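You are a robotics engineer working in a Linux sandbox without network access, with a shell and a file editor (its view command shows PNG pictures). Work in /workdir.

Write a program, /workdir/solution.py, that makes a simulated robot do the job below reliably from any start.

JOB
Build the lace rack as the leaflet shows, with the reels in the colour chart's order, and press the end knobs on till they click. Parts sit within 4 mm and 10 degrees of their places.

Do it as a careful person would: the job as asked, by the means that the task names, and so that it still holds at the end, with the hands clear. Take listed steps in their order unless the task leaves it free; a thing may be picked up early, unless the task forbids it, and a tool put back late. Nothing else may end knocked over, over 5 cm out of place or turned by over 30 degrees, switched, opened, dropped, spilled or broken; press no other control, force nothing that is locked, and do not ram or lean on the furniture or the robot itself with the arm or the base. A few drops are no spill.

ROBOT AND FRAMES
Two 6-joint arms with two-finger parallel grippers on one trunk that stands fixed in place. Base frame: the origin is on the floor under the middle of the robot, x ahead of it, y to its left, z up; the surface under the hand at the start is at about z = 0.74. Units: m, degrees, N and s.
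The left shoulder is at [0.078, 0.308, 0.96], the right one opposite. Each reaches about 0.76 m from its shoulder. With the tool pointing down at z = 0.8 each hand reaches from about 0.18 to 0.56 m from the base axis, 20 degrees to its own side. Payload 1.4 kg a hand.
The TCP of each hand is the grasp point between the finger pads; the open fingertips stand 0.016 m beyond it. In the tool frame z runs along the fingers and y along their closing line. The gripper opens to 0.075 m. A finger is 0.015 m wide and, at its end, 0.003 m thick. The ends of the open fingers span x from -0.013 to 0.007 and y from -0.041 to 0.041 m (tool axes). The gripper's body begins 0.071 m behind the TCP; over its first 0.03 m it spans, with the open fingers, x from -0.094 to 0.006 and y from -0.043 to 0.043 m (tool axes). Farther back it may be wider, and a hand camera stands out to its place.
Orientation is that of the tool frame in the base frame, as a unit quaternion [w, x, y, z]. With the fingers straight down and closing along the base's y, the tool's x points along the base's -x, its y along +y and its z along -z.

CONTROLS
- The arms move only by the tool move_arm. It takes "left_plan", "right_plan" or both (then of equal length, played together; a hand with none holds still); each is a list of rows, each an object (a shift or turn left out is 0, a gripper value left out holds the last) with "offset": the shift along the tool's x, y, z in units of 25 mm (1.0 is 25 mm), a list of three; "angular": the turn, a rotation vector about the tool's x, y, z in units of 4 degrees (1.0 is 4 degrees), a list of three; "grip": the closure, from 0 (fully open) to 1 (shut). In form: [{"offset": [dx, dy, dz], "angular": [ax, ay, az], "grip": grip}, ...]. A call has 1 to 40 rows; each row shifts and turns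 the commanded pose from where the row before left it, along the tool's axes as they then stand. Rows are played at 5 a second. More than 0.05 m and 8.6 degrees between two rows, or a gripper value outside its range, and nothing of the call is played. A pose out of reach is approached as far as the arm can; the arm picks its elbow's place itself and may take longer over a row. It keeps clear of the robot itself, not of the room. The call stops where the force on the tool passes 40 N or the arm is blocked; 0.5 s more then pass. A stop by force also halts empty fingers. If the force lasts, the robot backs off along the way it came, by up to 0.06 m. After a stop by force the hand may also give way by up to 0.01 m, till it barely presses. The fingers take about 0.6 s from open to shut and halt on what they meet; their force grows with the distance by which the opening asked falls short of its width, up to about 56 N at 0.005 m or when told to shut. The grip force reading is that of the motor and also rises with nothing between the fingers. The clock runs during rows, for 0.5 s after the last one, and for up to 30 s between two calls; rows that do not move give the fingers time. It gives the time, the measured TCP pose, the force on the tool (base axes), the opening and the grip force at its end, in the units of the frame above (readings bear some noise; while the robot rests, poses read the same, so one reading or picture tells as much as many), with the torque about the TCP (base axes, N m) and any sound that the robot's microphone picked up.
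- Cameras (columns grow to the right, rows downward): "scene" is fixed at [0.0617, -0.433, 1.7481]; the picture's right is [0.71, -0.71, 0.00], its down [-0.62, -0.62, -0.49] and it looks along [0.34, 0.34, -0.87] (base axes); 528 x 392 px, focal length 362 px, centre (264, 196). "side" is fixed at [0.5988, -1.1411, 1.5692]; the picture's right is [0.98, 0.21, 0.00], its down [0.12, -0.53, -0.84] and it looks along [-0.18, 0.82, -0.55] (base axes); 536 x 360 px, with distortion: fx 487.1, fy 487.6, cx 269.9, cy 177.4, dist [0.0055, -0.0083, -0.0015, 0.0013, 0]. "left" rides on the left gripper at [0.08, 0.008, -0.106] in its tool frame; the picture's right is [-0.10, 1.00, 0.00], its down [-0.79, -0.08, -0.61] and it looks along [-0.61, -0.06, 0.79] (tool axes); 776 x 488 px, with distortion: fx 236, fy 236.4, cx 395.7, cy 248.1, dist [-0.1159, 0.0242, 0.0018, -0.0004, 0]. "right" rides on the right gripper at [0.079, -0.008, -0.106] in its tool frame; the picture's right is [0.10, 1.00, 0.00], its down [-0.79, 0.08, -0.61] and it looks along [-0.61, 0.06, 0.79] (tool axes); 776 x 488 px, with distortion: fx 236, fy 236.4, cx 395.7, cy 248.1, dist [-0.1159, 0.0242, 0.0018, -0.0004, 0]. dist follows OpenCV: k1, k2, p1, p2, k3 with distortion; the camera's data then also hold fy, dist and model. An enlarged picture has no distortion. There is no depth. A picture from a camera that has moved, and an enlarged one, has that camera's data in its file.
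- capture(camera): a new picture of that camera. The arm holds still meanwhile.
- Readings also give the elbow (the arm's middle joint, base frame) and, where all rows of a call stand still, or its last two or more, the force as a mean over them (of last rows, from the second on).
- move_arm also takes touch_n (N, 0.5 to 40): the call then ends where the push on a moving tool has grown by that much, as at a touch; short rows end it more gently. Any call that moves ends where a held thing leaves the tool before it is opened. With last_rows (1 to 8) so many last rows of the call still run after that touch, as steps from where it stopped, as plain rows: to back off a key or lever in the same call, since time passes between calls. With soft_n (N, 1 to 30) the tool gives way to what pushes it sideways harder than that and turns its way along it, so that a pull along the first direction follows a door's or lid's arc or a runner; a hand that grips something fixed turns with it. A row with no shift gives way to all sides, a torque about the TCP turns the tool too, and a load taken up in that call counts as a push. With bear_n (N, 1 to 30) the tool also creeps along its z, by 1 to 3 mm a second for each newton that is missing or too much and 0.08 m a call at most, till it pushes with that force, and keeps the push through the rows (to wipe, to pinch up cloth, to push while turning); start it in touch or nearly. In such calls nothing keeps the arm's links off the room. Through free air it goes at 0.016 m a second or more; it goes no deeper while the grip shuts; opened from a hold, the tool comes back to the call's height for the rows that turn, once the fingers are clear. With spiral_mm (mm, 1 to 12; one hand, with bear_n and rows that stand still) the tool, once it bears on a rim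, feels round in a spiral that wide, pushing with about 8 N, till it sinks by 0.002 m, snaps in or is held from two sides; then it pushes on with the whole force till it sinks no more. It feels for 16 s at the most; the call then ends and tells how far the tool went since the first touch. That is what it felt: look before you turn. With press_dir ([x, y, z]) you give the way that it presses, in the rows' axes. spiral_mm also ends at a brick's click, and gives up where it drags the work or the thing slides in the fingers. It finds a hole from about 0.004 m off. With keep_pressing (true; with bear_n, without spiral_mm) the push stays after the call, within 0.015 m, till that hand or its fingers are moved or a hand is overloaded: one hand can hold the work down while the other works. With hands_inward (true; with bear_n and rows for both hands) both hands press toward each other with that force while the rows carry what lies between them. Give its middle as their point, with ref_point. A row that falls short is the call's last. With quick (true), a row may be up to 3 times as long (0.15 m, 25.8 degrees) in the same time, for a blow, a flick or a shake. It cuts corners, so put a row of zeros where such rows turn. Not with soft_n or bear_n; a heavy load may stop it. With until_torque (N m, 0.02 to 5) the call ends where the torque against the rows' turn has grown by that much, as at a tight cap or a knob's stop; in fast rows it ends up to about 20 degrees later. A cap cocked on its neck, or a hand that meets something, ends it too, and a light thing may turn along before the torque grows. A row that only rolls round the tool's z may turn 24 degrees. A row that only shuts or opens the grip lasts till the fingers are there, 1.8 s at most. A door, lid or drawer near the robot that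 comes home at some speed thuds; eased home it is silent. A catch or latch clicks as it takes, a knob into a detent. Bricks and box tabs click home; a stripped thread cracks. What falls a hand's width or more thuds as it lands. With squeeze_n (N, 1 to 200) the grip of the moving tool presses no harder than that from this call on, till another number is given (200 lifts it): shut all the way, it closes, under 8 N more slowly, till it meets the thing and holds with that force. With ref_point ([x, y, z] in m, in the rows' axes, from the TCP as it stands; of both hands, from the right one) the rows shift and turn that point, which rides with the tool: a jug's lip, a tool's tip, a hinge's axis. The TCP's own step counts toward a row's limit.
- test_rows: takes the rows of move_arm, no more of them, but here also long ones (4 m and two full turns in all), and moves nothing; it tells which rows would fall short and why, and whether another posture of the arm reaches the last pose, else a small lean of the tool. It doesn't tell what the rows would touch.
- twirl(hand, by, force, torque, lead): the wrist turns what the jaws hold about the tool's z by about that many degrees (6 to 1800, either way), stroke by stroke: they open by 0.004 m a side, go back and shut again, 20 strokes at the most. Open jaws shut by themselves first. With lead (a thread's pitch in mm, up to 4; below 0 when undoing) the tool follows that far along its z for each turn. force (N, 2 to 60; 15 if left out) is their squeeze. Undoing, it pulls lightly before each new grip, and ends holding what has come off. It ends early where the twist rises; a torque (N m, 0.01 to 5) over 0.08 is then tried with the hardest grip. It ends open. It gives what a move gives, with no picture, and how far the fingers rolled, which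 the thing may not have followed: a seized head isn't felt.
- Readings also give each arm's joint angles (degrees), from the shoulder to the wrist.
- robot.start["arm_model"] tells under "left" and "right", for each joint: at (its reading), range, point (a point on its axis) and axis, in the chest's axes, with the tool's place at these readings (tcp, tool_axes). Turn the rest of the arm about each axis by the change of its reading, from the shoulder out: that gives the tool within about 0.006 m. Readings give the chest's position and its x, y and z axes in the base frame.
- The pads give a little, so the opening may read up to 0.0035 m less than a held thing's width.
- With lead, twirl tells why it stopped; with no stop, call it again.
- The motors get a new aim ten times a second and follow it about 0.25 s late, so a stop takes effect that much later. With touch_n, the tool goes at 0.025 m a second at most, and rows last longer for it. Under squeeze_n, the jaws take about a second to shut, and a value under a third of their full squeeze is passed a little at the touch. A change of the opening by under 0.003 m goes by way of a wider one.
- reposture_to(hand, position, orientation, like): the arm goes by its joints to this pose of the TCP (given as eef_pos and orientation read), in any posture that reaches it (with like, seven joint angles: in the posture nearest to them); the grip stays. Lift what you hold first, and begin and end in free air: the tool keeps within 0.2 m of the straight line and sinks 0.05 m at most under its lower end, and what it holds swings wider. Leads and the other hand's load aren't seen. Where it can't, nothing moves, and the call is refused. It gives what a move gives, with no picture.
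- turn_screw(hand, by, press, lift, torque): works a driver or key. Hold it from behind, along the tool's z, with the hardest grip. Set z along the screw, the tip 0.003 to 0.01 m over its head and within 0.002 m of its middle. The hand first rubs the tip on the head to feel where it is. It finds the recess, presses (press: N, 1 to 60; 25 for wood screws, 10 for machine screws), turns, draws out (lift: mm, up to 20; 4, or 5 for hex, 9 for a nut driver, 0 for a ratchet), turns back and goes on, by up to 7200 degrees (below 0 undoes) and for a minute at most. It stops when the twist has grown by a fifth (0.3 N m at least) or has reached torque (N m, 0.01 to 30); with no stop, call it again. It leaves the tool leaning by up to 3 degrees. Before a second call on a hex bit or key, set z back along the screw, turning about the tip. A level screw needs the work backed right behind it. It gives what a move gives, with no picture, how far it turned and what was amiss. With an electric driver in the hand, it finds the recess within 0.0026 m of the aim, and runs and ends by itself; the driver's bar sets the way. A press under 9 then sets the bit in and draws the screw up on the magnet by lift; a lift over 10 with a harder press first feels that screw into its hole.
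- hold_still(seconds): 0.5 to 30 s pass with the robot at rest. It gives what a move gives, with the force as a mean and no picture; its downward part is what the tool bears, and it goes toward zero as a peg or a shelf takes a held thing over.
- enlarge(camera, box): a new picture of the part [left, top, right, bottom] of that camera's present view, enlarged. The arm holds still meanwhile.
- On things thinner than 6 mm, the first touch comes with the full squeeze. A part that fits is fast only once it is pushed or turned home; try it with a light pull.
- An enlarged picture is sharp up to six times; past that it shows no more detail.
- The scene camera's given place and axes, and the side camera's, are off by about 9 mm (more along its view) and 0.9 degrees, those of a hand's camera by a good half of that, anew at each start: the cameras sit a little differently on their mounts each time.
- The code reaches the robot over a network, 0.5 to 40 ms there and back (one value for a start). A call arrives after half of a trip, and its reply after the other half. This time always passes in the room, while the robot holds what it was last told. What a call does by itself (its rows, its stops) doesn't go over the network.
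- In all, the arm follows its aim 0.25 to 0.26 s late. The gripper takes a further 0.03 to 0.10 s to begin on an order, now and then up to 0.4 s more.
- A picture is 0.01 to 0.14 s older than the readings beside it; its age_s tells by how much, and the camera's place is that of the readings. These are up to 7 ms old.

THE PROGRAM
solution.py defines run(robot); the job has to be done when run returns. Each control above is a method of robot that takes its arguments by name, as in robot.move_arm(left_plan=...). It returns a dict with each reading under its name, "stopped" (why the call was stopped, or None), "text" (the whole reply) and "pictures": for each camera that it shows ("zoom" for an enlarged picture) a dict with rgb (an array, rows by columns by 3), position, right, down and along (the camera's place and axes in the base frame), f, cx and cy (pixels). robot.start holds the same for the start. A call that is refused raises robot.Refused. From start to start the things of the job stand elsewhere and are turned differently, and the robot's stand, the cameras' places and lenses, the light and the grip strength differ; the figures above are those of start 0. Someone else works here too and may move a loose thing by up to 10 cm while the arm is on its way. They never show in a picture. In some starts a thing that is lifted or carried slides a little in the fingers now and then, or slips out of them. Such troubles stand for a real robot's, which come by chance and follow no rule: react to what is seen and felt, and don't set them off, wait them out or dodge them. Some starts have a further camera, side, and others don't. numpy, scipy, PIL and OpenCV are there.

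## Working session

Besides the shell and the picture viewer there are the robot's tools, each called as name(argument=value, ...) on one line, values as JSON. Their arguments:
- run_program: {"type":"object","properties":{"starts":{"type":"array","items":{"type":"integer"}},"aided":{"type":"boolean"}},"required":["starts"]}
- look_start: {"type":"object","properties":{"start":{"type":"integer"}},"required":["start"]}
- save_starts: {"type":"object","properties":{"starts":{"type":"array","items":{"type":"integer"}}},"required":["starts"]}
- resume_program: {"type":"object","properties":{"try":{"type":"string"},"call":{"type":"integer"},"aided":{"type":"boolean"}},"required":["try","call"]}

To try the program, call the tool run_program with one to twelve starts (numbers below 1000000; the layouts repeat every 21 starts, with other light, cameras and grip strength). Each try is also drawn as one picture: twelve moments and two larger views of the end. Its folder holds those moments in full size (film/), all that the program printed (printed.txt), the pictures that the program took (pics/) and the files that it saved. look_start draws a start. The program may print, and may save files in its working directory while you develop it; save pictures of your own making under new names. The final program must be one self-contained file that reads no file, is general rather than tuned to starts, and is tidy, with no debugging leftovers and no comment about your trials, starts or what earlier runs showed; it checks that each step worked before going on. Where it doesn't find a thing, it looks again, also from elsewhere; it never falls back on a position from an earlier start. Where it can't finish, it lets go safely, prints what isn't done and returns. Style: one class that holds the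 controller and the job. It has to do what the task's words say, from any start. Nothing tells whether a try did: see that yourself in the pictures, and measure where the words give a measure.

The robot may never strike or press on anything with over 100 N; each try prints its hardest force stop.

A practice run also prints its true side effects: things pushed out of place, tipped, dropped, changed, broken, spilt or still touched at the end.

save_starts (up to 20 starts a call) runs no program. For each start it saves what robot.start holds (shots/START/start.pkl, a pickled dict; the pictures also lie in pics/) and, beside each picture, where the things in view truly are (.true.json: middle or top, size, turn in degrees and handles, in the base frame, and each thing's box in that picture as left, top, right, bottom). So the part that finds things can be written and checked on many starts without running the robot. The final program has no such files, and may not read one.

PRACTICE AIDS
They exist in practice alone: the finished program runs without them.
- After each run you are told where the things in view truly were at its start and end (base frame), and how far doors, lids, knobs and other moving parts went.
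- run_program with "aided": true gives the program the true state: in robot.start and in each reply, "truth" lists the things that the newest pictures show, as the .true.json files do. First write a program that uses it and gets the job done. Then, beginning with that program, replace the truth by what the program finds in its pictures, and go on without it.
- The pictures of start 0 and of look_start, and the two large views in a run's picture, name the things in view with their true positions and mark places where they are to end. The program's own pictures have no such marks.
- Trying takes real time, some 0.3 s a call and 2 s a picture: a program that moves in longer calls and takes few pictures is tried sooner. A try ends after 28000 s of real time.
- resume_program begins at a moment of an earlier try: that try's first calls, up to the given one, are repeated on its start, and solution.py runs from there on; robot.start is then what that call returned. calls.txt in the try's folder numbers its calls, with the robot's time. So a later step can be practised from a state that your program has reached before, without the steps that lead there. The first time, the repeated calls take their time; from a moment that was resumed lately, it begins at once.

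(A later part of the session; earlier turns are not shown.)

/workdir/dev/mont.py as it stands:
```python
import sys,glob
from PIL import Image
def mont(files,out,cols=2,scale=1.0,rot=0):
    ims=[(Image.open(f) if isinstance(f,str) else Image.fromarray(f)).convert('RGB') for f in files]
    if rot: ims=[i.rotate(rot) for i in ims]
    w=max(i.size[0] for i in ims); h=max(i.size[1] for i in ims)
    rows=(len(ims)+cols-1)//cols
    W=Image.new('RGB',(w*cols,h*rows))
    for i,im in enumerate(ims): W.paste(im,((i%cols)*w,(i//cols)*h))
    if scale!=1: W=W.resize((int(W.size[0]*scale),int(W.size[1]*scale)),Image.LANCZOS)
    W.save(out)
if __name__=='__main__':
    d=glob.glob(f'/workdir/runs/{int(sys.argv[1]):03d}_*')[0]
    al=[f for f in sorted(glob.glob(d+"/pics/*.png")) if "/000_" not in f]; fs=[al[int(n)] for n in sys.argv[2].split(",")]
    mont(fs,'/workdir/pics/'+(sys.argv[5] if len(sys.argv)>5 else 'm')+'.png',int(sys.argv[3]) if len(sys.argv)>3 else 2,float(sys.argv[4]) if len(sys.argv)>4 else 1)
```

```bash
cd /workdir/dev; sed -n 340,661p src/10_geom.py
```

```text
def finger_shape(width):
    """The fingers' outline as their own camera sees it, with the solids of the whole gripper."""
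    edges, solids, skin, face = [], [box((-96, 7), (-62, 62), (-300, -59))], [], X - Z
    inner = ((16, -6, 3), (4, -16, 5), (-11, -27, 7.7), (-38, -45, 19.5), (-66, -90, 28))
    for side in (1, -1):
        def at(x, y, z):
            return x, side * (width / MM / 2 + y), z

        for a, b, count in (((6, 0.3, 16), (6, 3.07, 16), 4), ((6, 3.07, 16), (9.3, 5.9, -15.4), 14),
                            ((9.3, 5.9, -15.4), (12.6, 12.4, -40), 16), ((6, 0.3, 16), (-4.8, 0.3, 16), 5),
                            ((-4.8, 0.3, 16), (-16, 0.3, 4), 6), ((-16, 0.3, 4), (-26.5, 0.3, -12), 8),
                            ((-26.5, 0.3, -12), (-39.2, 0.3, -32), 10)):
            edges.append(straight(at(*a), at(*b), face, face, count, 0))
        for pair in zip(inner, inner[1:]):
            solids.append(solid([at(x, y, z) for z, far, thick in pair for x in (6, far) for y in (0, thick)]))
        for z in np.linspace(16, -66, 10):
            far, thick = (np.interp(-z, [-row[0] for row in inner], [row[k] for row in inner]) for k in (1, 2))
            skin += [at(x, y, z) for x in np.linspace(6, far, 4) for y in (0, thick)]
    body = lattice(np.linspace(-94, 6, 6), np.linspace(-43, 43, 5), (-71, -101))
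    camera = np.vstack([lattice((66, 94), (-20, 0, 20), (-120, -92)), lattice((25, 45), [0], [-104])])
    return shape(edges, solids, np.vstack([np.array(skin) * MM, body, camera]))


SHAPES = {'deck': deck_shape(), 'base': base_shape(), 'upright': upright_shape(), **dict.fromkeys(RODS, rod_shape()),
          **dict.fromkeys(REELS, reel_shape()), **dict.fromkeys(KNOBS, knob_shape()),
          'reel tray': tray_shape(116, 136.5, [box((-106, 106), (-116, 116), (0, 13))], CRADLES['reel tray'],
                                  reel_shape(), [circle(x, 29, (x, 0), (0, 1), 14) for x in (-9, 9)]),
          'rod tray': tray_shape(60, 87, [box((x, x + 10), (y - half, y + half), (0, top)) for x in (-28, 40)
                                          for y, half, top in ((0, 77, 20), (-55, 9, 25), (0, 9, 25), (55, 9, 25))],
                                 CRADLES['rod tray'], rod_shape(),
                                 [straight((-48, y, 0), (65, y, 0), Z, Z, 8, 0) for y in (-4, 4)]
                                 + [straight((-65, y, 0), (-49, y, 0), Z, Z, 8, 0) for y in (-10.5, 10.5)]
                                 + [circle(x, 10, (x + 57, 0), (0, 1), 30) for x in (-65, -49)])}
TABLE_TOP = np.array([box((-500, 1500), (-1500, 1500), (0, TABLE / MM))])
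FINISHED_RACK = np.array([box((-80, 66), (y - 38, y + 38), (0, z + 42)) for _, y, z in HOLES / MM])


def distance(points, solids):
    """How far each point lies outside the nearest solid, at the least."""
    return (solids[..., :3] @ points.T + solids[..., 3:]).max(1).min(0, initial=1)


def room(hand, tool, points, solids):
    """How far an arm, and these points that ride with its tool, stay from the solids."""
    return min(distance(apply(tool, points), solids).min(), distance(limbs(hand, tool), solids).min() - BALL)


def hidden(points, eye, solids):
    """Which points have a solid between them and the eye."""
    start = solids[..., :3] @ points.T + solids[..., 3:]
    rate = (solids[..., :3] @ eye + solids[..., 3])[..., None] - start
    cut = -start / np.where(np.abs(rate) < 1e-12, 1e-12, rate)
    enter, leave = np.where(rate < 0, cut, 0).max(1), np.where(rate < 0, 1, cut).min(1)
    return (np.minimum(leave, 1) > np.maximum(enter, 0)).any(0)


# ---------------------------------------------------------------- pictures

def project(view, points):
    """The pixels of points in the camera's axes; points out of the view go to (-1, -1)."""
    depth = np.maximum(points[..., 2], 0.01)
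    x, y = points[..., 0] / depth, points[..., 1] / depth
    k1, k2, p1, p2, k3 = view.dist
    square = np.minimum(x * x + y * y, 6)
    gain = 1 + square * (k1 + square * (k2 + square * k3))
    u = view.fx * (x * gain + 2 * p1 * x * y + p2 * (square + 2 * x * x)) + view.cx
    v = view.fy * (y * gain + 2 * p2 * x * y + p1 * (square + 2 * y * y)) + view.cy
    height, width = view.rgb.shape[:2]
    inside = (points[..., 2] > 0.02) & (square < 5) & (u > 2) & (u < width - 3) & (v > 2) & (v < height - 3)
    return np.where(inside[..., None], np.stack([u, v], -1), -1)


def steps_across(view, pixels, normals, reach):
    """For each pixel the four strongest colour steps along its normal: their offsets and weights."""
    stride = 2.0 ** max(-1, np.ceil(np.log2(reach / 24)))
    if stride not in view.blurred:
        view.blurred[stride] = cv2.GaussianBlur(np.sqrt(view.rgb.astype(np.float32) + 8), (0, 0), max(0.7, stride))
    offsets = np.arange(-reach - 2 * stride, reach + 2.1 * stride, stride)
    across = pixels[:, None] + offsets[:, None] * normals[:, None]
    profile = 0
    for aside in (-3 * stride, 0, 3 * stride):
        grid = (across + aside * (normals[:, None, ::-1] * [1, -1])).astype(np.float32)
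        profile = profile + cv2.remap(view.blurred[stride], grid[..., 0], grid[..., 1], cv2.INTER_LINEAR,
                                      borderMode=cv2.BORDER_REPLICATE) / 3
    slope = norm(profile[:, 4:] - profile[:, :-4], axis=2) / 2
    peaks = np.where((slope[:, 1:-1] > slope[:, :-2]) & (slope[:, 1:-1] >= slope[:, 2:]), slope[:, 1:-1], 0)
    rows, best = np.arange(len(pixels))[:, None], np.argsort(-peaks, 1)[:, :4]
    before, top, after = (slope[rows, best + k] for k in range(3))
    fine = np.clip(0.5 * (before - after) / np.minimum(before - 2 * top + after, -1e-6), -0.5, 0.5)
    strength = peaks[rows, best]
    weights = strength ** 2 / (strength ** 2 + 0.15 ** 2) * np.sqrt(strength / (strength[:, :1] + 1e-6))
    return offsets[best + 3] + stride * fine, weights


def fit_steps(rates, offsets, weights, centre, start, widths):
    """Robust least squares: rates @ z meets one offset of each row, with z a unit normal about centre."""
    z = start
    for width in widths:
        likely = weights * np.exp(-0.5 * ((offsets - (rates @ z)[:, None]) / width) ** 2)
        share = likely / (likely.sum(1, keepdims=True) + 0.1) / (2 * width) ** 2
        information = rates.T @ (rates * share.sum(1)[:, None])
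        z = np.linalg.solve(information + np.eye(len(z)), rates.T @ (share * offsets).sum(1) + centre)
    return SimpleNamespace(z=z, information=information, support=likely.max(1),
                           score=likely.max(1).sum() - 0.5 * np.sum((z - centre) ** 2))


def fit_edges(view, model, placed, prior, solids, rng):
    """Moves a model, placed in the camera's axes with this covariance, onto the picture's edges.

    A seventh unknown is how much thicker the part looks than its model, so that this is not taken for nearness.
    """
    root, z, reach = np.linalg.cholesky(prior), np.zeros(7), None
    own = model.filled + [0, 0, 0, 0.7 * MM]
    while True:
        frame = placed @ nudge(root @ z[:6])
        eye = inv(frame)[:3, 3]
        edges = np.vstack([model.edges, numbered([e for each in model.cylinders for e in flanks(*each, eye)], 1000)])
        sight = eye - edges[:, :3]
        one, other = (edges[:, 6:9] * sight).sum(1) > 0, (edges[:, 9:12] * sight).sum(1) > 0
        edges = edges[(one | other) & ((edges[:, 12] == 0) | (one != other))]
        swell = unit(edges[:, 6:9] + edges[:, 9:12]) * SWELL
        points = apply(frame, edges[:, :3] + z[6] * swell)
        pixels, ahead = project(view, points), project(view, points + 1e-5 * edges[:, 3:6] @ frame[:3, :3].T)
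        shown = (pixels[:, 0] > 0) & (ahead[:, 0] > 0)
        if solids is not None:
            shown &= ~hidden(edges[:, :3], eye, own) & ~hidden(apply(frame, edges[:, :3]), np.zeros(3), solids)
        if shown.sum() < 10:
            return None
        edges, points, pixels = edges[shown], points[shown], pixels[shown]
        normals = unit(ahead[shown] - pixels)[:, ::-1] * [1, -1]
        pull = np.stack([((project(view, points + 1e-6 * axis) - pixels) * normals).sum(1) * 1e6
                         for axis in frame[:3, :3].T], 1).clip(-1e5, 1e5)
        rates = np.c_[np.c_[pull, np.cross(edges[:, :3], pull)] @ root, (pull * swell[shown]).sum(1)]
        finest = max(0.6, 0.15 * MM * view.fx / np.median(points[:, 2]))
        reach = reach or np.clip(3 * np.percentile(norm(rates, axis=1), 80), 8 * finest, 90)
        offsets, weights = steps_across(view, pixels, normals, reach)
        trials = rng.normal(size=(500, 7)) * rng.uniform(0.3, 1.4, (500, 1))
        farthest = np.abs(trials @ rates.T).max(1, keepdims=True)
        trials *= np.minimum(1, rng.uniform(0.2, 0.9, (500, 1)) * reach / farthest)
        misses = offsets[::2] - (trials @ rates[::2].T)[..., None]
        starts = [np.zeros(7), *trials[np.argsort(-(weights[::2] / (1 + (8 * misses / reach) ** 2)).max(2).sum(1))[:6]]]
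        widths = np.geomspace(max(reach / 5, 1.4 * finest), max(reach / 16, finest), 7)
        fit = max((fit_steps(rates, offsets, weights, -z, start, widths) for start in starts), key=lambda f: f.score)
        if reach <= 4 * finest:
            break
        z, reach = z + fit.z, max(reach / 2.5, 4 * finest)
    # Each edge may lie a little off the model as a whole, so that thin parts tell little about their distance.
    slack = np.c_[2 * rates[:, 6], (edges[:, 13:] == np.unique(edges[:, 13])) * (SWELL * view.fx / points[:, 2:])]
    none = np.zeros(slack.shape[1])
    fit = fit_steps(np.c_[rates, slack], offsets, weights, np.r_[-z, none], np.r_[fit.z, none], [finest] * 3)
    fat = (z[6] + fit.z[6] + 2 * fit.z[7]) * SWELL / MM  # dev
    z, both, back = (z + fit.z[:7])[:6], fit.information, inv(root)
    information = both[:6, :6] - both[:6, 6:] @ np.linalg.solve(both[6:, 6:] + np.eye(len(none) + 1), both[6:, :6])
    return SimpleNamespace(pose=placed @ nudge(root @ z), information=back.T @ information @ back, pull=back.T @ z,
                           surprise=norm(z), support=fit.support.mean(), count=len(pixels),
                           debug=(pixels, fit.support, edges[:, 13], slack @ fit.z[7:] * points[:, 2] / view.fx / MM, fat))


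def tints(rgb):
    logs = np.log(rgb.astype(np.float32) + 4)
    return np.stack([logs[..., 0] - logs[..., 1], logs[..., 2] - logs[..., 1], logs.mean(-1)], -1)


def likeness(seen, colours):
    """How surely each pixel has one of these colours rather than the table's, from 0 to 1."""
    alike = 0
    for colour in colours:
        tint = np.array(TINTS[colour], np.float32)
        play = 0.05 + 0.22 * norm(tint[:2])
        alike = np.maximum(alike, np.exp(-0.5 * np.square((seen - tint) / np.float32([play, play, 0.3])).sum(-1)))
    table = np.exp(-0.5 * np.square((seen - np.float32([0, 0, -0.15])) / np.float32([0.04, 0.04, 0.3])).sum(-1))
    return alike / (alike + table + 0.1)


def on_table(spot):
    """The pose of a spot (x, y, yaw) on the table."""
    return pose((spot[0], spot[1], TABLE), Z * spot[2])


def above(frame, height):
    """A part's pose lifted by so much; next to the robot's deck it is also drawn out from under that."""
    return pose(height * (Z + X * np.clip((0.25 - frame[0, 3]) / 0.04, 0, 1))) @ frame


def approach(frame, grasp, height):
    """The tool's pose so high over a grasp on a part, with the part still midway between the fingers' planes."""
    tool, lift = frame @ grasp, above(frame, height)[:3, 3] - frame[:3, 3]
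    return pose(lift - tool[:3, 1] * (lift @ tool[:3, 1])) @ tool


def opening(width):
    """How wide the fingers open to take a thing of this width."""
    return min(width + 20 * MM, 2.8 * width, OPEN)


def turns(name):
    """The turns that leave a part as it is."""
    if name in ('base', 'upright'):
        return [np.eye(4)]
    rolls = [spin(X, angle) for angle in range(0, 360, 10)]
    return rolls + [spin(Z, 180) @ roll for roll in rolls if name in REELS]


def holds(name):
    """The tool's poses in a part's axes for carrying it, best first, with the widths in mm between the fingers."""
    if name == 'base':
        return [(downward((SLOT, 0, WALL - MM), yaw, tilt), 53) for tilt in (0, 15, -15, 25) for yaw in (90, -90)]
    if name == 'upright':
        return [(downward((0, 10 * MM, 121 * MM), 90, tilt), 28) for tilt in (15, 28, 40)]
    if name in RODS:
        return [(downward((13 * MM, 0, high * MM), 180, tilt), 8) for high, tilt in ((9, -20), (9, -10), (12.5, -10))]
    if name in REELS:
        return [(downward(28 * MM * Z, 90) @ pose(3 * MM * X), 18), (spin(Y, 125) @ pose(-14 * MM * Z), 58)]
    return [(spin(Y, 90 + lean) @ pose(-11.5 * MM * Z), 22) for lean in (0, -20, -35, -45, 20, 38, 42)]


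PRESSING_HOLDS = [(pose(-14 * MM * X) @ spin(Y, 123), 22)]


def rests(name):
    """The ways in which a part may lie, the one in which it is laid out first."""
    if name in RODS:
        return [pose(24 * MM * Z), pose(7 * MM * Z) @ spin(Y, 3)]
    if name in REELS:
        return [pose(height * MM * Z) @ spin(Y, angle)
                for height, angle in ((34, 0), (9, 90), (22, 90), (20, 63), (30, 35))]
    if name in KNOBS:
        return [pose(KNOB_HALF * Z) @ spin(Y, angle) for angle in (90, 0)]
    return [np.eye(4)]


def likely_spots(name, rest, view, count, rng):
    """The spots at which a part's silhouette best covers its colour in a picture, with their scores."""
    solids, corners = moved(SHAPES[name].filled, rest), apply(rest, SHAPES[name].edges[:, :3])
    size = np.ptp(corners, axis=0).max()
    margin = np.clip(size / 12, 8 * MM, 18 * MM)
    cloud = rng.uniform(corners.min(0) - margin, corners.max(0) + margin, (6000, 3))
    depth = distance(cloud, solids)
    probes = np.stack([cloud[depth < -MM][:48], cloud[(depth > margin / 3) & (depth < margin)][:48]], 1).reshape(-1, 3)
    eyes = [[0.35 * np.array([np.cos(a) * np.cos(e), np.sin(a) * np.cos(e), np.sin(e)])
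             for e in np.arange(5, 90, 10) * DEG] for a in np.arange(0, 360, 15) * DEG]
    covered = np.array([[hidden(3 * probes - 2 * eye, eye, solids) for eye in row] for row in eyes])
    chart = np.where(view.free, likeness(view.tints, FINISH[name]), -1)

    def sample(points):
        pixels = np.rint(project(view, apply(inv(view.camera), points))).astype(int)
        return np.where(pixels[..., 0] > 0, chart[pixels[..., 1], pixels[..., 0]], -1)

    def score(spots, used):
        place = np.c_[spots[:, :2], np.full(len(spots), TABLE)]
        flat = np.exp(1j * spots[:, 2:]) * (probes[:used, 0] + 1j * probes[:used, 1])
        values = sample(place[:, None] + np.stack([flat.real, flat.imag, 0 * flat.real + probes[:used, 2]], -1))
        eye = unit(view.camera[:3, 3] - place)
        around = np.rint((np.arctan2(eye[:, 1], eye[:, 0]) - spots[:, 2]) / (15 * DEG)).astype(int) % 24
        inside = covered[around, (np.arcsin(eye[:, 2]) / (10 * DEG)).astype(int).clip(0, 8), :used]
        inside, outside = inside & (values >= 0), ~inside & (values >= 0)
        return ((values * inside).sum(1) / (inside.sum(1) + 0.1 * used)
                - ((values * outside).sum(1) + 0.01 * used) / (outside.sum(1) + 0.03 * used))

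    grid = lattice(np.arange(120, 780, 4), np.arange(-720, 780, 4), [TABLE / MM + corners[:, 2].mean() / MM])
    grid = grid[norm(grid[:, :2] - view.camera[:2, 3], axis=1) < 0.42]
    middle = sample(grid)
    best = np.argsort(-middle * rng.uniform(0.4, 1, len(grid)))[:min(1500, (middle > 0.4).sum())]
    yaws = np.arange(0, 360, 360 if abs(rest[2, 0]) > 0.9 else 6 if size > 0.1 else 20) * DEG
    spots = np.c_[np.repeat(grid[best, :2], len(yaws), 0), np.tile(yaws, len(best))]
    for used, kept in ((12, 8000), (32, 2500), (96, 1000)):
        spots = spots[np.argsort(-score(spots, used))[:kept]]
    found = []
    while len(spots) and len(found) < count:
        spot, scale = spots[0], np.array([margin, margin, 3 * margin / size]) / 2
        for shrink in (1, 0.5, 0.25):
            near = np.vstack([spot, spot + rng.normal(size=(80, 3)) * scale * shrink])
            scores = score(near, 96)
            spot = near[np.argmax(scores)]
        found.append((scores.max(), spot))
        other_way = np.cos(spots[:, 2] - spots[0, 2]) < 0.7 if size > 0.1 else False
        spots = spots[(norm(spots[:, :2] - spots[0, :2], axis=1) > max(size / 4, 25 * MM)) | other_way]
    return found


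# ---------------------------------------------------------------- the base's way over the table

def spot_of(frame):
    return np.r_[frame[:2, 3], heading(frame) * DEG]


def room_round_base(spots, points):
    """How far the nearest of these points is from the base's rim, at each spot of the base."""
    local = (points[:, 0] - spots[..., :1] + 1j * (points[:, 1] - spots[..., 1:2])) * np.exp(-1j * spots[..., 2:])
    return np.maximum(np.abs(local.real) - 92.5 * MM, np.abs(local.imag) - 128 * MM).min(-1, initial=1)


def plan_slide(start, fixed, movable, edge):
    """The spots that lead the base to a station: clear of the edge, of fixed points, and if it can of movable ones."""
    def apart(spot):
        miss = spots - spot
        return np.hypot(norm(miss[..., :2], axis=-1), 0.25 * np.sin(miss[..., 2] / 2)) / (10 * MM)

    spots = lattice(np.arange(260, 660, 10), np.arange(-200, 250, 10), np.arange(-180, 180, 7.5)) * [1, 1, DEG / MM]
    size = (40, 45, 48)
    rooms = [np.concatenate([room_round_base(some, points) for some in np.split(spots, 40)])
             for points in (fixed, movable)]
    far = spots[:, 0] + np.abs(np.cos(spots[:, 2])) * 92.5 * MM + np.abs(np.sin(spots[:, 2])) * 128 * MM
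    toll = (1 + (np.maximum(25 * MM - rooms[0], 0) / (5 * MM)) ** 2 + 2.0 * (rooms[1] < 20 * MM)
            + (np.maximum(max(0.33, edge + 0.1) - spots[:, 0], 0) / (10 * MM)) ** 2
            + np.maximum(far - 0.57, 0) / (20 * MM))
    cells = np.arange(len(spots))
    steps = np.rint(lattice((-1, 0, 1), (-1, 0, 1), (-1, 0, 1))[:13] / MM).astype(int)
    ends = [np.ravel_multi_index(np.unravel_index(cells, size) + step[:, None], size, ('clip', 'clip', 'wrap'))
            for step in steps]
    costs = [norm(step * [1, 1, 1.6]) * (toll + toll[end]) / 2 for step, end in zip(steps, ends)]
    first = int(np.argmin(apart(start)))
    graph = coo_matrix((np.concatenate(costs), (np.tile(cells, 13), np.concatenate(ends))), (len(cells),) * 2)
    cost, before = dijkstra(graph, False, first, True)
    cost += 6 * np.min([apart(station) for station in STATIONS], 0) ** 2 + 8 * toll
    cost[first] -= 25
    way = [int(np.argmin(cost))]
    while way[-1] != first:
        way.append(before[way[-1]])
    return np.vstack([start, spots[way[-2::-1]] if len(way) > 1 else spots[:0]])
```

```bash
cd /workdir/dev; cat ed.py; cat build.py; cat dbg.py; cat faults.txt; cat last.py lastr.py; ls ../runs | tail -40; df -h /workdir | tail -1; nproc
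```

```text
import sys
def sub(f,a,b,n=1):
    p='/workdir/dev/src/'+{'g':'10_geom','b':'20_belief','m':'30_motion','f':'40_find','j':'50_job'}[f]+'.py'; t=open(p).read()
    assert t.count(a)==n,(f,t.count(a),a); open(p,'w').write(t.replace(a,b))
def between(f,a,z,b):
    p='/workdir/dev/src/'+{'g':'10_geom','b':'20_belief','m':'30_motion','f':'40_find','j':'50_job'}[f]+'.py'; t=open(p).read()
    assert t.count(a)==1,(f,t.count(a),a); i=t.index(a); k=t.index(z,i+1); open(p,'w').write(t[:i]+b+t[k:])
import glob, sys, ast, re
src=''.join(open(f).read() for f in sorted(glob.glob('/workdir/dev/src/*.py')))
open('/workdir/dev/job.py','w').write(src)
mode=sys.argv[1] if len(sys.argv)>1 else ''
def stripped():
    lines=src.split('\n'); drop=set()
    for n in ast.walk(ast.parse(src)):
        if isinstance(n,ast.Expr) and isinstance(n.value,ast.Call) and isinstance(n.value.func,ast.Attribute) and n.value.func.attr in('note','true'):
            drop|=set(range(n.lineno-1,n.end_lineno))
        if isinstance(n,ast.FunctionDef) and n.name=='note': drop|=set(range(n.lineno-1,n.end_lineno+1))
    t='\n'.join(l for i,l in enumerate(lines) if i not in drop and not l.endswith('# dev'))
    t=re.sub(r',\n +debug=.*\)\n',')\n',t)
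    # assignments whose value only a note used
    for f in ast.walk(ast.parse(t)):
        if isinstance(f,ast.FunctionDef):
            used={n.id for n in ast.walk(f) if isinstance(n,ast.Name) and isinstance(n.ctx,ast.Load)}
            for n in ast.walk(f):
                if isinstance(n,ast.Name) and isinstance(n.ctx,ast.Store) and n.id not in used and n.id!='_': print('unused',f.name,n.id)
    return t
if mode=='dev':
    d=open('/workdir/dev/dbg.py').read()
    d=d[d.index('import pickle'):d.index('def restore(')].replace('from job import *\n','')
    body=src[:src.index('def run(robot):')]
    open('/workdir/solution.py','w').write(body+d+'''
def _note(s,*w): s.say(*[mmdeg(x) if isinstance(x,np.ndarray) and x.shape==(6,) else ('%.4f'%x if isinstance(x,float) else x) for x in w])
Dbg.note=_note
def run(robot):
    s=Dbg(robot)
    try: s.build()
    except Exception: s.say('CRASH',traceback.format_exc()); print(traceback.format_exc()[-600:])
''')
if mode in('final','check'):
    t=stripped(); compile(t,'s','exec'); open('/workdir/solution.py' if mode=='final' else '/workdir/dev/final.py','w').write(t)
"""dev wrapper: logs every picture with the filter's state, prints to trace.txt"""
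import pickle, copy, time, os, traceback
from job import *
np.set_printoptions(suppress=True, precision=1, linewidth=170)
def mmdeg(v): return np.r_[v[:3]/MM, v[3:]/DEG]
class Spy:
    def __init__(s, r): s.r=r; s.start=r.start; s.Refused=r.Refused; s.last=r.start; s.truth=r.start.get('truth'); s.t=0; s.n=0
    def __getattr__(s, k):
        f=getattr(s.r,k)
        def g(**a):
            out=f(**a); s.n+=1; s.last=out; s.t=out.get('t',s.t)
            if out.get('truth'): s.truth=out['truth']
            if k not in('capture','enlarge'):
                ex=[l for l in out['text'].split('\n') if not l.startswith(('left_','right_','chest','t:','truth')) and 'joints allow' not in l]
                if ex: s.owner.say('  >>',ex)
            return out
        return g
class Dbg(LaceRack):
    def __init__(s, robot):
        spy=Spy(robot); spy.owner=s; s.log=open('trace.txt','a'); s.npic=0; os.makedirs('v',exist_ok=True); super().__init__(spy)
    def say(s,*a): print('%5.0f %3d'%(s.robot.t,s.robot.n),*a,file=s.log,flush=True)
    def snap(s): return copy.deepcopy({k:v for k,v in s.__dict__.items() if k not in('robot','log')})
    def picture(s,hand,*a,**k):
        v=super().picture(hand,*a,**k); s.npic+=1; v.n=s.npic; d=s.snap()
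        for arm in d['arms'].values(): arm.lens.rgb=np.zeros((488,776,0),np.uint8); arm.lens.blurred={}
        pickle.dump((d,v,s.robot.truth),open('v/%03d.pkl'%s.npic,'wb')); return v
    def match(s,view,name):
        T=s.where(name,(view.hand,'camera')); f=super().match(view,name)
        if f: s.say('   pic',getattr(view,'n',0),view.hand,'z%.1f'%(view.fx/236),name,'n',f.count,'sup %.2f sur %.1f'%(f.support,f.surprise),"fat %.2f"%f.debug[4],mmdeg(gap(T,f.pose)))
        else: s.say('   pic',getattr(view,'n',0),view.hand,name,'not in view')
        return f
    def true(s,name):
        key={'base':'base','upright':'upright'}.get(name,'rod' if name in RODS else 'reel' if name in REELS else 'knob')
        T=s.where(name); c=apply(T,np.array({'base':[0,0,.017],'upright':[0,0,.084]}.get(name,[0,0,0.])))
        ts=sorted([t for t in s.robot.truth or [] if key in t['name']],key=lambda t:norm(t['centre']-c))
        if ts: s.say('   truth',name,(np.array(ts[0]['centre'])/MM),'yaw',ts[0]['yaw'],'tilt',ts[0].get('tilt'),'| belief-truth',(c-ts[0]['centre'])/MM,'yaw %.1f'%heading(T))
        return ts[0] if ts else None
def restore(run,n,cls=LaceRack):
    import glob
    d,v,tr=pickle.load(open(glob.glob('/workdir/runs/%s/v/%03d.pkl'%(run,n))[0],'rb')); s=cls.__new__(cls); s.edge=0.23; s.planned=TABLE_TOP[:0]; s.hints=[]; s.fallen={}; s.__dict__.update(d); [a.__dict__.setdefault("blocked",[]) for a in s.arms.values()]; return s,v,tr
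def overlay(v,fits):
    im=v.rgb.copy()
    for f in fits:
        if f:
            for p,g in zip(*f.debug[:2]): cv2.circle(im,(int(p[0]*8),int(p[1]*8)),9,(0,255,0) if g>0.3 else (255,0,0),-1,cv2.LINE_AA,3)
    return im
def show(ims,cols=2,scale=1,name='m'):
    import mont; mont.mont(ims,'/workdir/pics/%s.png'%name,cols,scale)
import json, glob
def truth_of(start):
    th={}
    for f in glob.glob(f'/workdir/shots/{start%21}/**/*.true.json',recursive=True):
        d=json.load(open(f)); d=d if isinstance(d,list) else d.get('things',d)
        for t in d: th[(t['name'],tuple(np.round(t['centre'],2)))]=t
    g=lambda n:[t for (k,_),t in th.items() if n in k]; out={}
    for n in('base','upright'): t=g(n)[0]; out[n]=pose([*t['centre'][:2],TABLE])@spin(Z,t['yaw'])
    for n,t in zip(RODS,sorted(g('rod'),key=lambda t:t['centre'][0])): out[n]=pose(t['centre'])@spin(Z,(t['yaw']+90)%180-180)
    C=np.array([t['centre'] for t in g('reel')]); D=C[:,None]-C; m=(np.abs(norm(D,axis=2)-0.055)<0.004)&(D[...,1]>0); a=unit(D[m].mean(0)); u=np.cross(a,Z)
    A_,U=C@a,C@u; grid=[['black','yellow','teal','green'],['blue','brown','purple','pink'],['grey','red','white','orange']]
    i=np.round((U-U.min())/0.09); j=np.round((A_.max()-A_)/0.055); o=(C-i[:,None]*0.09*u+j[:,None]*0.055*a).mean(0)
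    for i in range(3):
        for j in range(4): out[grid[i][j]]=pose(o+i*0.09*u-j*0.055*a)@spin(Z,np.arctan2(a[1],a[0])/DEG)
    return out
class Off(Dbg):
    def say(s,*a):
        if s.verbose: print(*a)
    verbose=True
    def goto(s,run,n):
        d,v,_=restore(run,n)
        for h in SIDE: s.take_joints(h,d.arms[h].joints); s.arms[h].width=d.arms[h].width
        return v
def _note(s,*w): s.say(*[mmdeg(x) if isinstance(x,np.ndarray) and x.shape==(6,) else ('%.4f'%x if isinstance(x,float) else x) for x in w])
Dbg.note=_note
def _save(s,tag):
    d=s.snap(); pickle.dump((d,s.robot.n),open('ck_%s.pkl'%tag,'wb')); s.say('CHECKPOINT',tag,'call',s.robot.n); print('ck',tag,s.robot.n)
Dbg.save=_save
def load(robot,run,tag,cls=None):
    cls=cls or Dbg; s=cls.__new__(cls); d,n=pickle.load(open('/workdir/runs/%s/ck_%s.pkl'%(run,tag),'rb')); s.__dict__.update(d)
    s.robot=Spy(robot); s.robot.owner=s; s.robot.n=n; s.log=open('trace.txt','a'); os.makedirs('v',exist_ok=True); return s
def cheat_survey(s,start):
    T=truth_of(start)
    for h in SIDE: s.park(h)
    for n in T: s.put(n,None,T[n],spread((1,1,0.3),(0.1,0.1,0.5)) if n in('base','upright') else spread(1,(0.1,0.5,1.5)))
    for h,k in SIDE.items():
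        zs=[]; ws=[]
        for p,yaw,t in(([0.30,0.06*k,1.0],-10*k,10),([0.33,0.18*k,1.0],45*k,20),([0.29,0.40*k,1.01],5*k,10)):
            s.travel(h,downward(p,yaw,t)); v=s.picture(h)
            for n in('base','upright'): s.measure(v,n,0.6)
            zs.append(s.picture(h,apply(s.where(h),finger_shape(OPEN).edges[:,:3]),border=25))
        zs[-1].rgb=np.max([z.rgb for z in zs],0); s.measure(zs[-1],h)
        s.park(h)

class Faulty(Spy):
    """practice only: lets things fall from the hand, to rehearse the recovery"""
    def plan(s):
        g=np.random.default_rng(int(s.start['pictures']['left']['rgb'].sum())); s.faults={}
        names=[n for n,p in (('upright',0.2),(RODS[g.integers(3)],0.6),(REELS[g.integers(6)],1),(REELS[6+g.integers(6)],1),(KNOBS[g.integers(3)],0.8)) if g.random()<p]
        for n in names: s.faults[n]=[0,g.uniform(0.5,0.99)]
        s.owner.say('FAULTS',s.faults)
    def move_arm(s,**a):
        hand=next(iter(a))[:-5]; arm=s.owner.arms[hand]; f=s.faults.get(arm.held); rows=a[hand+'_plan']
        if f and len(a)==1 and len(rows)>3:
            f[0]-=1
            if f[0]<0:
                del s.faults[arm.held]; k=max(2,int(len(rows)*f[1]))
                s.__getattr__('move_arm')(**{hand+'_plan':rows[:k]+[{'grip':float(max(0,1-(arm.width+0.014)/OPEN))},{},{},{'grip':1.0}]})
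                r=s.last; s.owner.say('INJECT',arm.held,hand,k,len(rows),r[hand+'_eef_pos'],r[hand+'_grip_width'])
                try: r=s.r.reposture_to(hand=hand,position=r[hand+'_eef_pos'],orientation=r[hand+'_orientation'],like=r[hand+'_joint angles'])
                except Exception as e: s.owner.say('no reposture',e)
                s.r.capture(camera='scene')
                return {**r,'stopped':'the held thing has left the tool'}
        return s.__getattr__('move_arm')(**a)
def run(robot):
    s=Dbg(robot); s.robot.__class__=Faulty; s.robot.plan()
    try: s.build()
    except Exception: s.say('CRASH',traceback.format_exc()); print(traceback.format_exc()[-600:])
import sys,glob,cv2,numpy as np
from PIL import Image
import mont
ims=[]
for d in sorted(glob.glob('/workdir/runs/%s_start*'%sys.argv[1]),key=lambda d:int(d.split('start')[1])):
    f=sorted(glob.glob(d+'/pics/*.png'),key=lambda f:int(f.split('/')[-1].split('_')[0]))[-1]
    im=cv2.resize(np.array(Image.open(f).convert('RGB')),(517,325),interpolation=cv2.INTER_AREA)
    cv2.putText(im,d.split('start')[1],(5,22),0,0.7,(255,0,0),2); ims.append(im)
mont.mont(ims,'/workdir/pics/m.png',3,1)
import sys,glob,cv2,json,numpy as np
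from PIL import Image
import mont
ims=[]
for d in sorted(glob.glob('/workdir/runs/%s_start*'%sys.argv[1]),key=lambda d:int(d.split('start')[1])):
    fs=sorted(glob.glob(d+'/pics/*.png'),key=lambda f:int(f.split('/')[-1].split('_')[0]))
    for f in fs[::-1]:
        j=json.load(open(f[:-4]+'.json'))
        if j['along'][1]>0.15 and j['position'][1]<0.03: break
    im=cv2.resize(np.array(Image.open(f).convert('RGB')),(517,325),interpolation=cv2.INTER_AREA)
    cv2.putText(im,d.split('start')[1]+' '+f.split('/')[-1],(5,22),0,0.7,(255,0,0),2); ims.append(im)
mont.mont(ims,'/workdir/pics/m2.png',3,1)
025_start199
025_start200
025_start204
025_start205
025_start206
025_start207
026_start206
027_start193
028_start194
029_start210
029_start211
029_start212
029_start213
029_start214
029_start215
029_start216
029_start217
029_start218
029_start219
029_start220
029_start221
030_start247
030_start248
030_start249
030_start250
030_start251
030_start252
030_start253
030_start254
030_start255
030_start256
030_start257
030_start258
031_start248
032_start248
033_start248
034_start248
035_start252
036_start252
037_start248
/dev/vda        252G   30G   52G  37% /
2
```

```bash
cd /workdir; ls runs/030_start248; cat runs/030_start248/printed.txt; sed -n 640,700p runs/030_start248/calls.txt | cut -c1-260
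```

```text
calls.txt
film
film.png
pics
printed.txt
solution.py
The lace rack is built.
640 900.5 s enlarge
641 902.1 s move_arm
642 903.0 s move_arm
643 904.4 s move_arm
644 904.4 s enlarge
645 904.6 s enlarge
646 905.2 s enlarge
647 905.4 s enlarge
648 907.3 s move_arm
649 907.3 s enlarge
650 908.7 s move_arm
651 909.6 s move_arm
652 911.3 s move_arm
653 912.7 s move_arm
654 914.0 s move_arm
655 916.1 s move_arm
656 917.1 s move_arm
657 918.4 s move_arm
658 919.5 s move_arm
659 920.4 s move_arm
660 921.4 s move_arm
661 922.3 s move_arm
662 923.6 s move_arm
663 923.6 s enlarge
664 928.0 s move_arm
665 928.0 s enlarge
666 930.1 s move_arm
667 930.1 s enlarge
668 933.2 s move_arm
669 933.2 s enlarge
670 937.6 s move_arm
671 937.6 s enlarge
672 942.0 s move_arm
673 943.3 s move_arm
674 948.5 s move_arm
675 948.6 s enlarge
676 951.5 s move_arm
677 951.5 s enlarge
678 954.6 s move_arm
679 955.7 s move_arm
680 957.9 s move_arm
681 959.2 s move_arm
682 960.1 s move_arm
683 961.5 s move_arm
684 963.9 s move_arm
685 963.9 s enlarge
686 967.8 s move_arm
```

```bash
cd /workdir; ls runs/030_start248/pics | grep png | tail -22; cd dev; cat seq.py; cat mock.py
```

```text
660_zoom.png
663_zoom.png
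667_zoom.png
669_zoom.png
674_zoom.png
678_zoom.png
680_zoom.png
685_zoom.png
690_zoom.png
694_zoom.png
695_zoom.png
696_zoom.png
697_zoom.png
699_zoom.png
713_zoom.png
715_zoom.png
717_zoom.png
720_zoom.png
722_zoom.png
726_zoom.png
728_zoom.png
736_zoom.png
import sys,glob,cv2,json,numpy as np
from PIL import Image
import mont
d,a,b=sys.argv[1],int(sys.argv[2]),int(sys.argv[3]); n=int(sys.argv[4]) if len(sys.argv)>4 else 4
ims=[]
for f in sorted(glob.glob('/workdir/runs/%s/pics/*.png'%d),key=lambda f:int(f.split('/')[-1].split('_')[0])):
    k=int(f.split('/')[-1].split('_')[0])
    if a<=k<=b:
        w=1552//n; im=cv2.resize(np.array(Image.open(f).convert('RGB')),(w,w*488//776),interpolation=cv2.INTER_AREA)
        cv2.putText(im,f.split('/')[-1][:-4],(5,18),0,0.55,(255,0,0),2); ims.append(im)
print(len(ims)); mont.mont(ims,'/workdir/pics/m3.png',n,1)
from dbg import *
import sys
from scipy.spatial.transform import Rotation as Ro
class M(LaceRack):
    def send(s,**plans):
        for h,rows in plans.items():
            a=s.arms[h]; s.t+=0.2*len(rows)+0.5
            if 'grip' in rows[0]: a.width=OPEN*(1-rows[0]['grip']) or s.expect
        s.heard+='snap'; return {'left_force':0,'right_force':0}
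    def play(s,h,path,push=None):
        a=s.arms[h]; s.send(**{h:s.rows_along(h,path,0 if push is None else push)}); pts=s.skin(h); fn=[f.name for f in traceback.extract_stack()[-4:-1]]
        if 'travel' in fn:
            S=np.vstack([s.obstacles([a.held]),s.hand_solids(OTHER[h])]); r=[room(h,s.tool_at(h,j),pts,S)/MM for j in path]
            if min(r)<min(r[0],r[-1],12)-3 or min(r)<2: s.out.append('%s:%s room %.0f %s at %d/%d'%(s.step,fn[-2],min(r),s.hit(h,path[int(np.argmin(r))]),np.argmin(r),len(r)))
        r=min(distance(limbs(h,s.tool_at(h,j)),s.obstacles([a.held])).min()-BALL for j in path[::2])/MM
        if r<8: s.out.append('%s:%s limb %.0f'%(s.step,fn[-2],r))
        L=min(leeway(j) for j in path)
        if L<1: s.out.append('%s:%s lee %.0f'%(s.step,fn[-2],L))
        a.joints=path[-1]; return {'left_force':0,'right_force':0}
    def hit(s,h,j):
        P=apply(s.tool_at(h,j),s.skin(h)); d={n:distance(P,moved(SHAPES[n].solids,s.where(n))).min() for n in s.known if n!=s.arms[h].held}; d['hand']=distance(P,s.hand_solids(OTHER[h])).min(); d['table']=P[:,2].min()-TABLE; return min(d,key=d.get)
    def best_hold(s,h,n,o,frame=None):
        r=super().best_hold(h,n,o,frame)
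        if r[0]<0.6 and n not in KNOBS:
            T=s.where(n)@r[1]; j=s.joints_for(h,T); s.out.append('%s %s %s room %.0f %s'%(n,(j/DEG).round(),(s.joints_for(h,pose(.05*Z)@T)/DEG).round(),room(h,T,finger_shape(opening(r[2])).skin,s.obstacles([n]))/MM,T[:3,2]*10))
        return r
    def take(s,h,n,g,w): s.expect=w; super().take(h,n,g,w)
    def take_head(s,*a): s.expect=.019; super().take_head(*a)
    def picture(s,*a): return None
    def measure(s,*a): return True
    def check_lie(s,*a): pass
    def head_shows_at_tip(s,*a): pass
    def true(s,n): pass
    def check_colour(s,*a): pass
    def straighten(s): s.put('upright','base',pose((SLOT,0,PLATE))@spin(Y,2.9),spread(1,1)); s.expect=0; super().straighten()
    def note(s,*w):
        if w[0]=='STEP': s.step=w[1][4:]
        if w[0] in('PICK','ease','knob to','later') and w[-1]<0.7: s.out.append('%s:%s %.2f'%(s.step,w[0],w[-1]))
        if w[0]=='TROUBLE': s.out.append('TROUBLE %s %s'%(w[1],[f.name for f in traceback.extract_tb(w[1].__traceback__)]))
        if w[0]=='knob to': s.out.append('k%d,%d'%tuple(w[1]))
    def survey(s):
        for h in SIDE: s.park(h)
        s.edge={0:.23,5:.25,12:.285,4:.235,6:.235,15:.235}.get(s.st,.2); T=truth_of(s.st); c=np.mean([T[k][:3,3] for k in REELS],0); T['reel tray']=pose((*c[:2],TABLE))@spin(Z,heading(T['red'])); T['rod tray']=T[RODS[1]]@pose((-.004,0,-.024))
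        for n in T: s.put(n,None,T[n],spread(1,1))
        for k,p in zip(KNOBS,KN.get(s.st,[None]*3)):
            while p is None or (s.st not in KN and distance(np.array([[p[0]*MM,p[1]*MM,.743]]),s.solids())[0]<.04): p=s.rng.uniform((230,-150),(640,580))
            s.put(k,None,pose((p[0]*MM,p[1]*MM,TABLE))@rests(k)[0],spread(1,1))
KN={0:[[318,279],[622,377],[200,-60]],1:[[254,490],[498,320],[566,351]],2:[[265,151],[263,99],[265,427]],4:[[525,272],[361,479],[302,399]],5:[[410,274],[422,401],[328,336]],6:[[334,335],[401,420],[446,321]],7:[[385,302],[349,476],[556,81]],8:[[304,64],[279,409],[310,478]],9:[[467,238],[358,103],[432,461]],10:[[355,160],[285,143],[320,-152]],11:[[253,333],[191,52],[181,353]],12:[[352,131],[482,302],[410,378]],13:[[260,545],[188,306],[200,129]],14:[[273,611],[292,377],[303,441]],15:[[313,273],[331,337],[353,49]],16:[[367,348],[371,451],[419,386]],17:[[304,203],[320,288],[193,288]],18:[[390,107],[447,144],[318,419]],19:[[371,150],[612,61],[584,383]]}
for st in eval(sys.argv[1]):
    s=M(SimpleNamespace(last={},start=pickle.load(open('/workdir/shots/%d/start.pkl'%st,'rb')))); s.st=st; s.t=0; s.out=[]; s.rng=np.random.default_rng(st); t0=time.time(); s.build()
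    print(st,'t %.0f cpu %.0f'%(s.t,time.time()-t0),'; '.join(dict.fromkeys(s.out)),flush=True)
```

```bash
cd /workdir/dev; PYTHONPATH=.:$PYTHONPATH python3 seq.py 030_start248 655 736 5
```

```text
23
```

View /workdir/pics/m3.png

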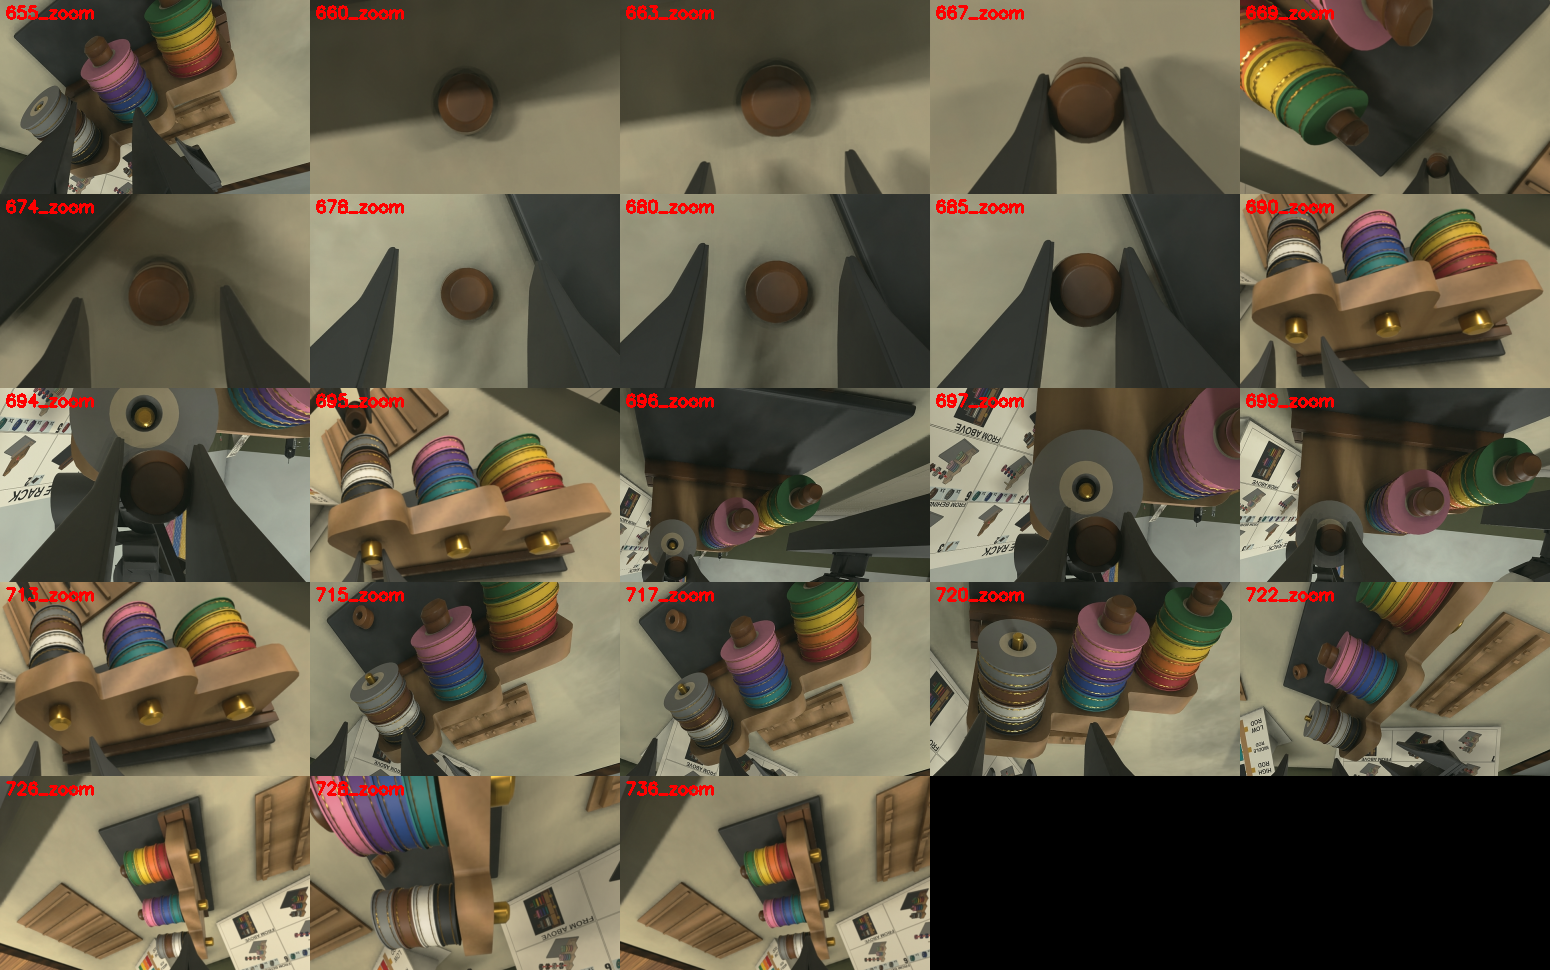

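```bash
cd /workdir/runs; for d in 02[0-5]_start* 030_start*; do t=$(grep -v "is built" $d/printed.txt | cut -c1-170 | head -4 | tr '\n' '|'); [ -n "$t" ] && echo "$d: $t"; done | cut -c1-420
```

```text
021_start105: the upright: the arm stopped: stopped in row 4 (right hand): the held thing left the tool; the commanded pose is now the measured one|the upright: the base is not where it was|the third knob: the third knob is not where it was|the third knob: the third knob is not where it was|
021_start109: the upright: the arm stopped: stopped in row 6 (left hand): the held thing left the tool; the commanded pose is now the measured one|the upright: the base is not where it was|the upright: the arm stopped: stopped in row 12 (right hand): the arm was blocked; the commanded pose is now the measured one|the upright: the arm stopped: stopped in row 8 (left hand): the held thing left the tool; the commanded p
021_start112: the low rod: the low rod does not go into its hole|the second knob: the second knob is not where it was|
021_start117: the upright: the base is not where it was|the upright: the base is not where it was|the upright: the base is not where it was|the upright: the base is not where it was|
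022_start126: the third knob: the third knob is not where it was|the third knob: the left hand cannot get at the third knob|the third knob: the left hand cannot get at the third knob|the third knob: the left hand cannot get at the third knob|
022_start128: the low rod: the low rod lies the other way round|the middle rod: the middle rod lies the other way round|the high rod: the high rod lies the other way round|the high rod: the high rod does not go into its hole|
022_start130: the low rod: the low rod is not home|
022_start131: the low rod: the low rod lies the other way round|the low rod: the low rod is not home|the middle rod: the middle rod lies the other way round|the high rod: the high rod lies the other way round|
022_start133: the upright: the arm stopped: stopped in row 6 (left hand): the arm was blocked; the commanded pose is now the measured one|the upright: the arm stopped: stopped in row 3 (left hand): the arm was blocked; the commanded pose is now the measured one|the first knob: the first knob is not where it was|the third knob: the third knob does not snap on|
022_start134: the yellow reel: the yellow reel does not go on its rod|the yellow reel: the yellow reel does not go on its rod|the yellow reel: the yellow reel does not go on its rod|
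022_start135: the high rod: the head of the high rod does not show|the high rod: the head of the high rod does not show|the high rod: the head of the high rod does not show|the high rod: the head of the high rod does not show|
022_start136: the high rod: the high rod is not where it was|the high rod: the left hand cannot get at the high rod|the high rod: the left hand cannot get at the high rod|the high rod: the left hand cannot get at the high rod|
022_start137: the second knob: the arm stopped: stopped in row 1 (left hand): the force on the tool passed its limit at 45 N (the readings are from after the stop); the commanded pose |the second knob: the arm stopped: stopped in row 21 (left hand): the force on the tool passed its limit at 40 N (the readings are from after the stop); the commanded pose|the second knob: the arm stopped: stopped in row 24 (left hand):
023_start139: the second knob: something holds the left hand back|the second knob: something holds the left hand back|the second knob: something holds the left hand back|the second knob: something holds the left hand back|
023_start145: the third knob: the third knob is not where it was|
023_start149: the black reel: the black is not where it was|the black reel: the black is not where it was|the black reel: the black is not where it was|the black reel: the black is nowhere to be seen|
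023_start155: the blue reel: the blue has slipped from the fingers|
023_start156: the low rod: something holds the left hand back|the low rod: the left hand cannot get at the low rod|the low rod: the left hand cannot get at the low rod|the low rod: the left hand cannot get at the low rod|
023_start158: the second knob: the left hand cannot get at the second knob|the second knob: the right hand cannot get at the second knob|the second knob: the left hand cannot get at the second knob|the second knob: the right hand cannot get at the second knob|
024_start170: the low rod: the low rod lies otherwise than it seemed|the low rod: the left hand cannot get at the low rod|the low rod: the left hand cannot get at the low rod|the low rod: the left hand cannot get at the low rod|
024_start179: the high rod: something holds the left hand back|
024_start181: the upright: something holds the left hand back|
024_start182: the second knob: the second knob is not where it was|
024_start185: the low rod: the low rod lies otherwise than it seemed|the low rod: the left hand cannot get at the low rod|the low rod: the left hand cannot get at the low rod|the low rod: the left hand cannot get at the low rod|
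025_start196: the second knob: the second knob is not where it was|
025_start200: the upright: the arm stopped: stopped in row 4 (left hand): the arm was blocked; the commanded pose is now the measured one|
025_start205: the second knob: the second knob is not where it was|
025_start206: the second knob: the arm stopped: stopped in row 1 (left hand): the force on the tool passed its limit at 40 N (the readings are from after the stop); the commanded pose |the third knob: the third knob is not where it was|
030_start247: the high rod: the high rod is not home|
030_start250: the upright: the arm stopped: stopped in row 12 (right hand): the arm was blocked; the commanded pose is now the measured one|
030_start252: the second knob: the arm stopped: stopped in row 9 (left hand): the arm was blocked (hand on something outside); the commanded pose is now the measured one|the second knob: the left hand falls short of its aim|the third knob: the left hand falls short of its aim|the third knob: the left hand falls short of its aim|
030_start254: the upright: the arm stopped: stopped in row 3 (right hand): the arm was blocked; the commanded pose is now the measured one|
```

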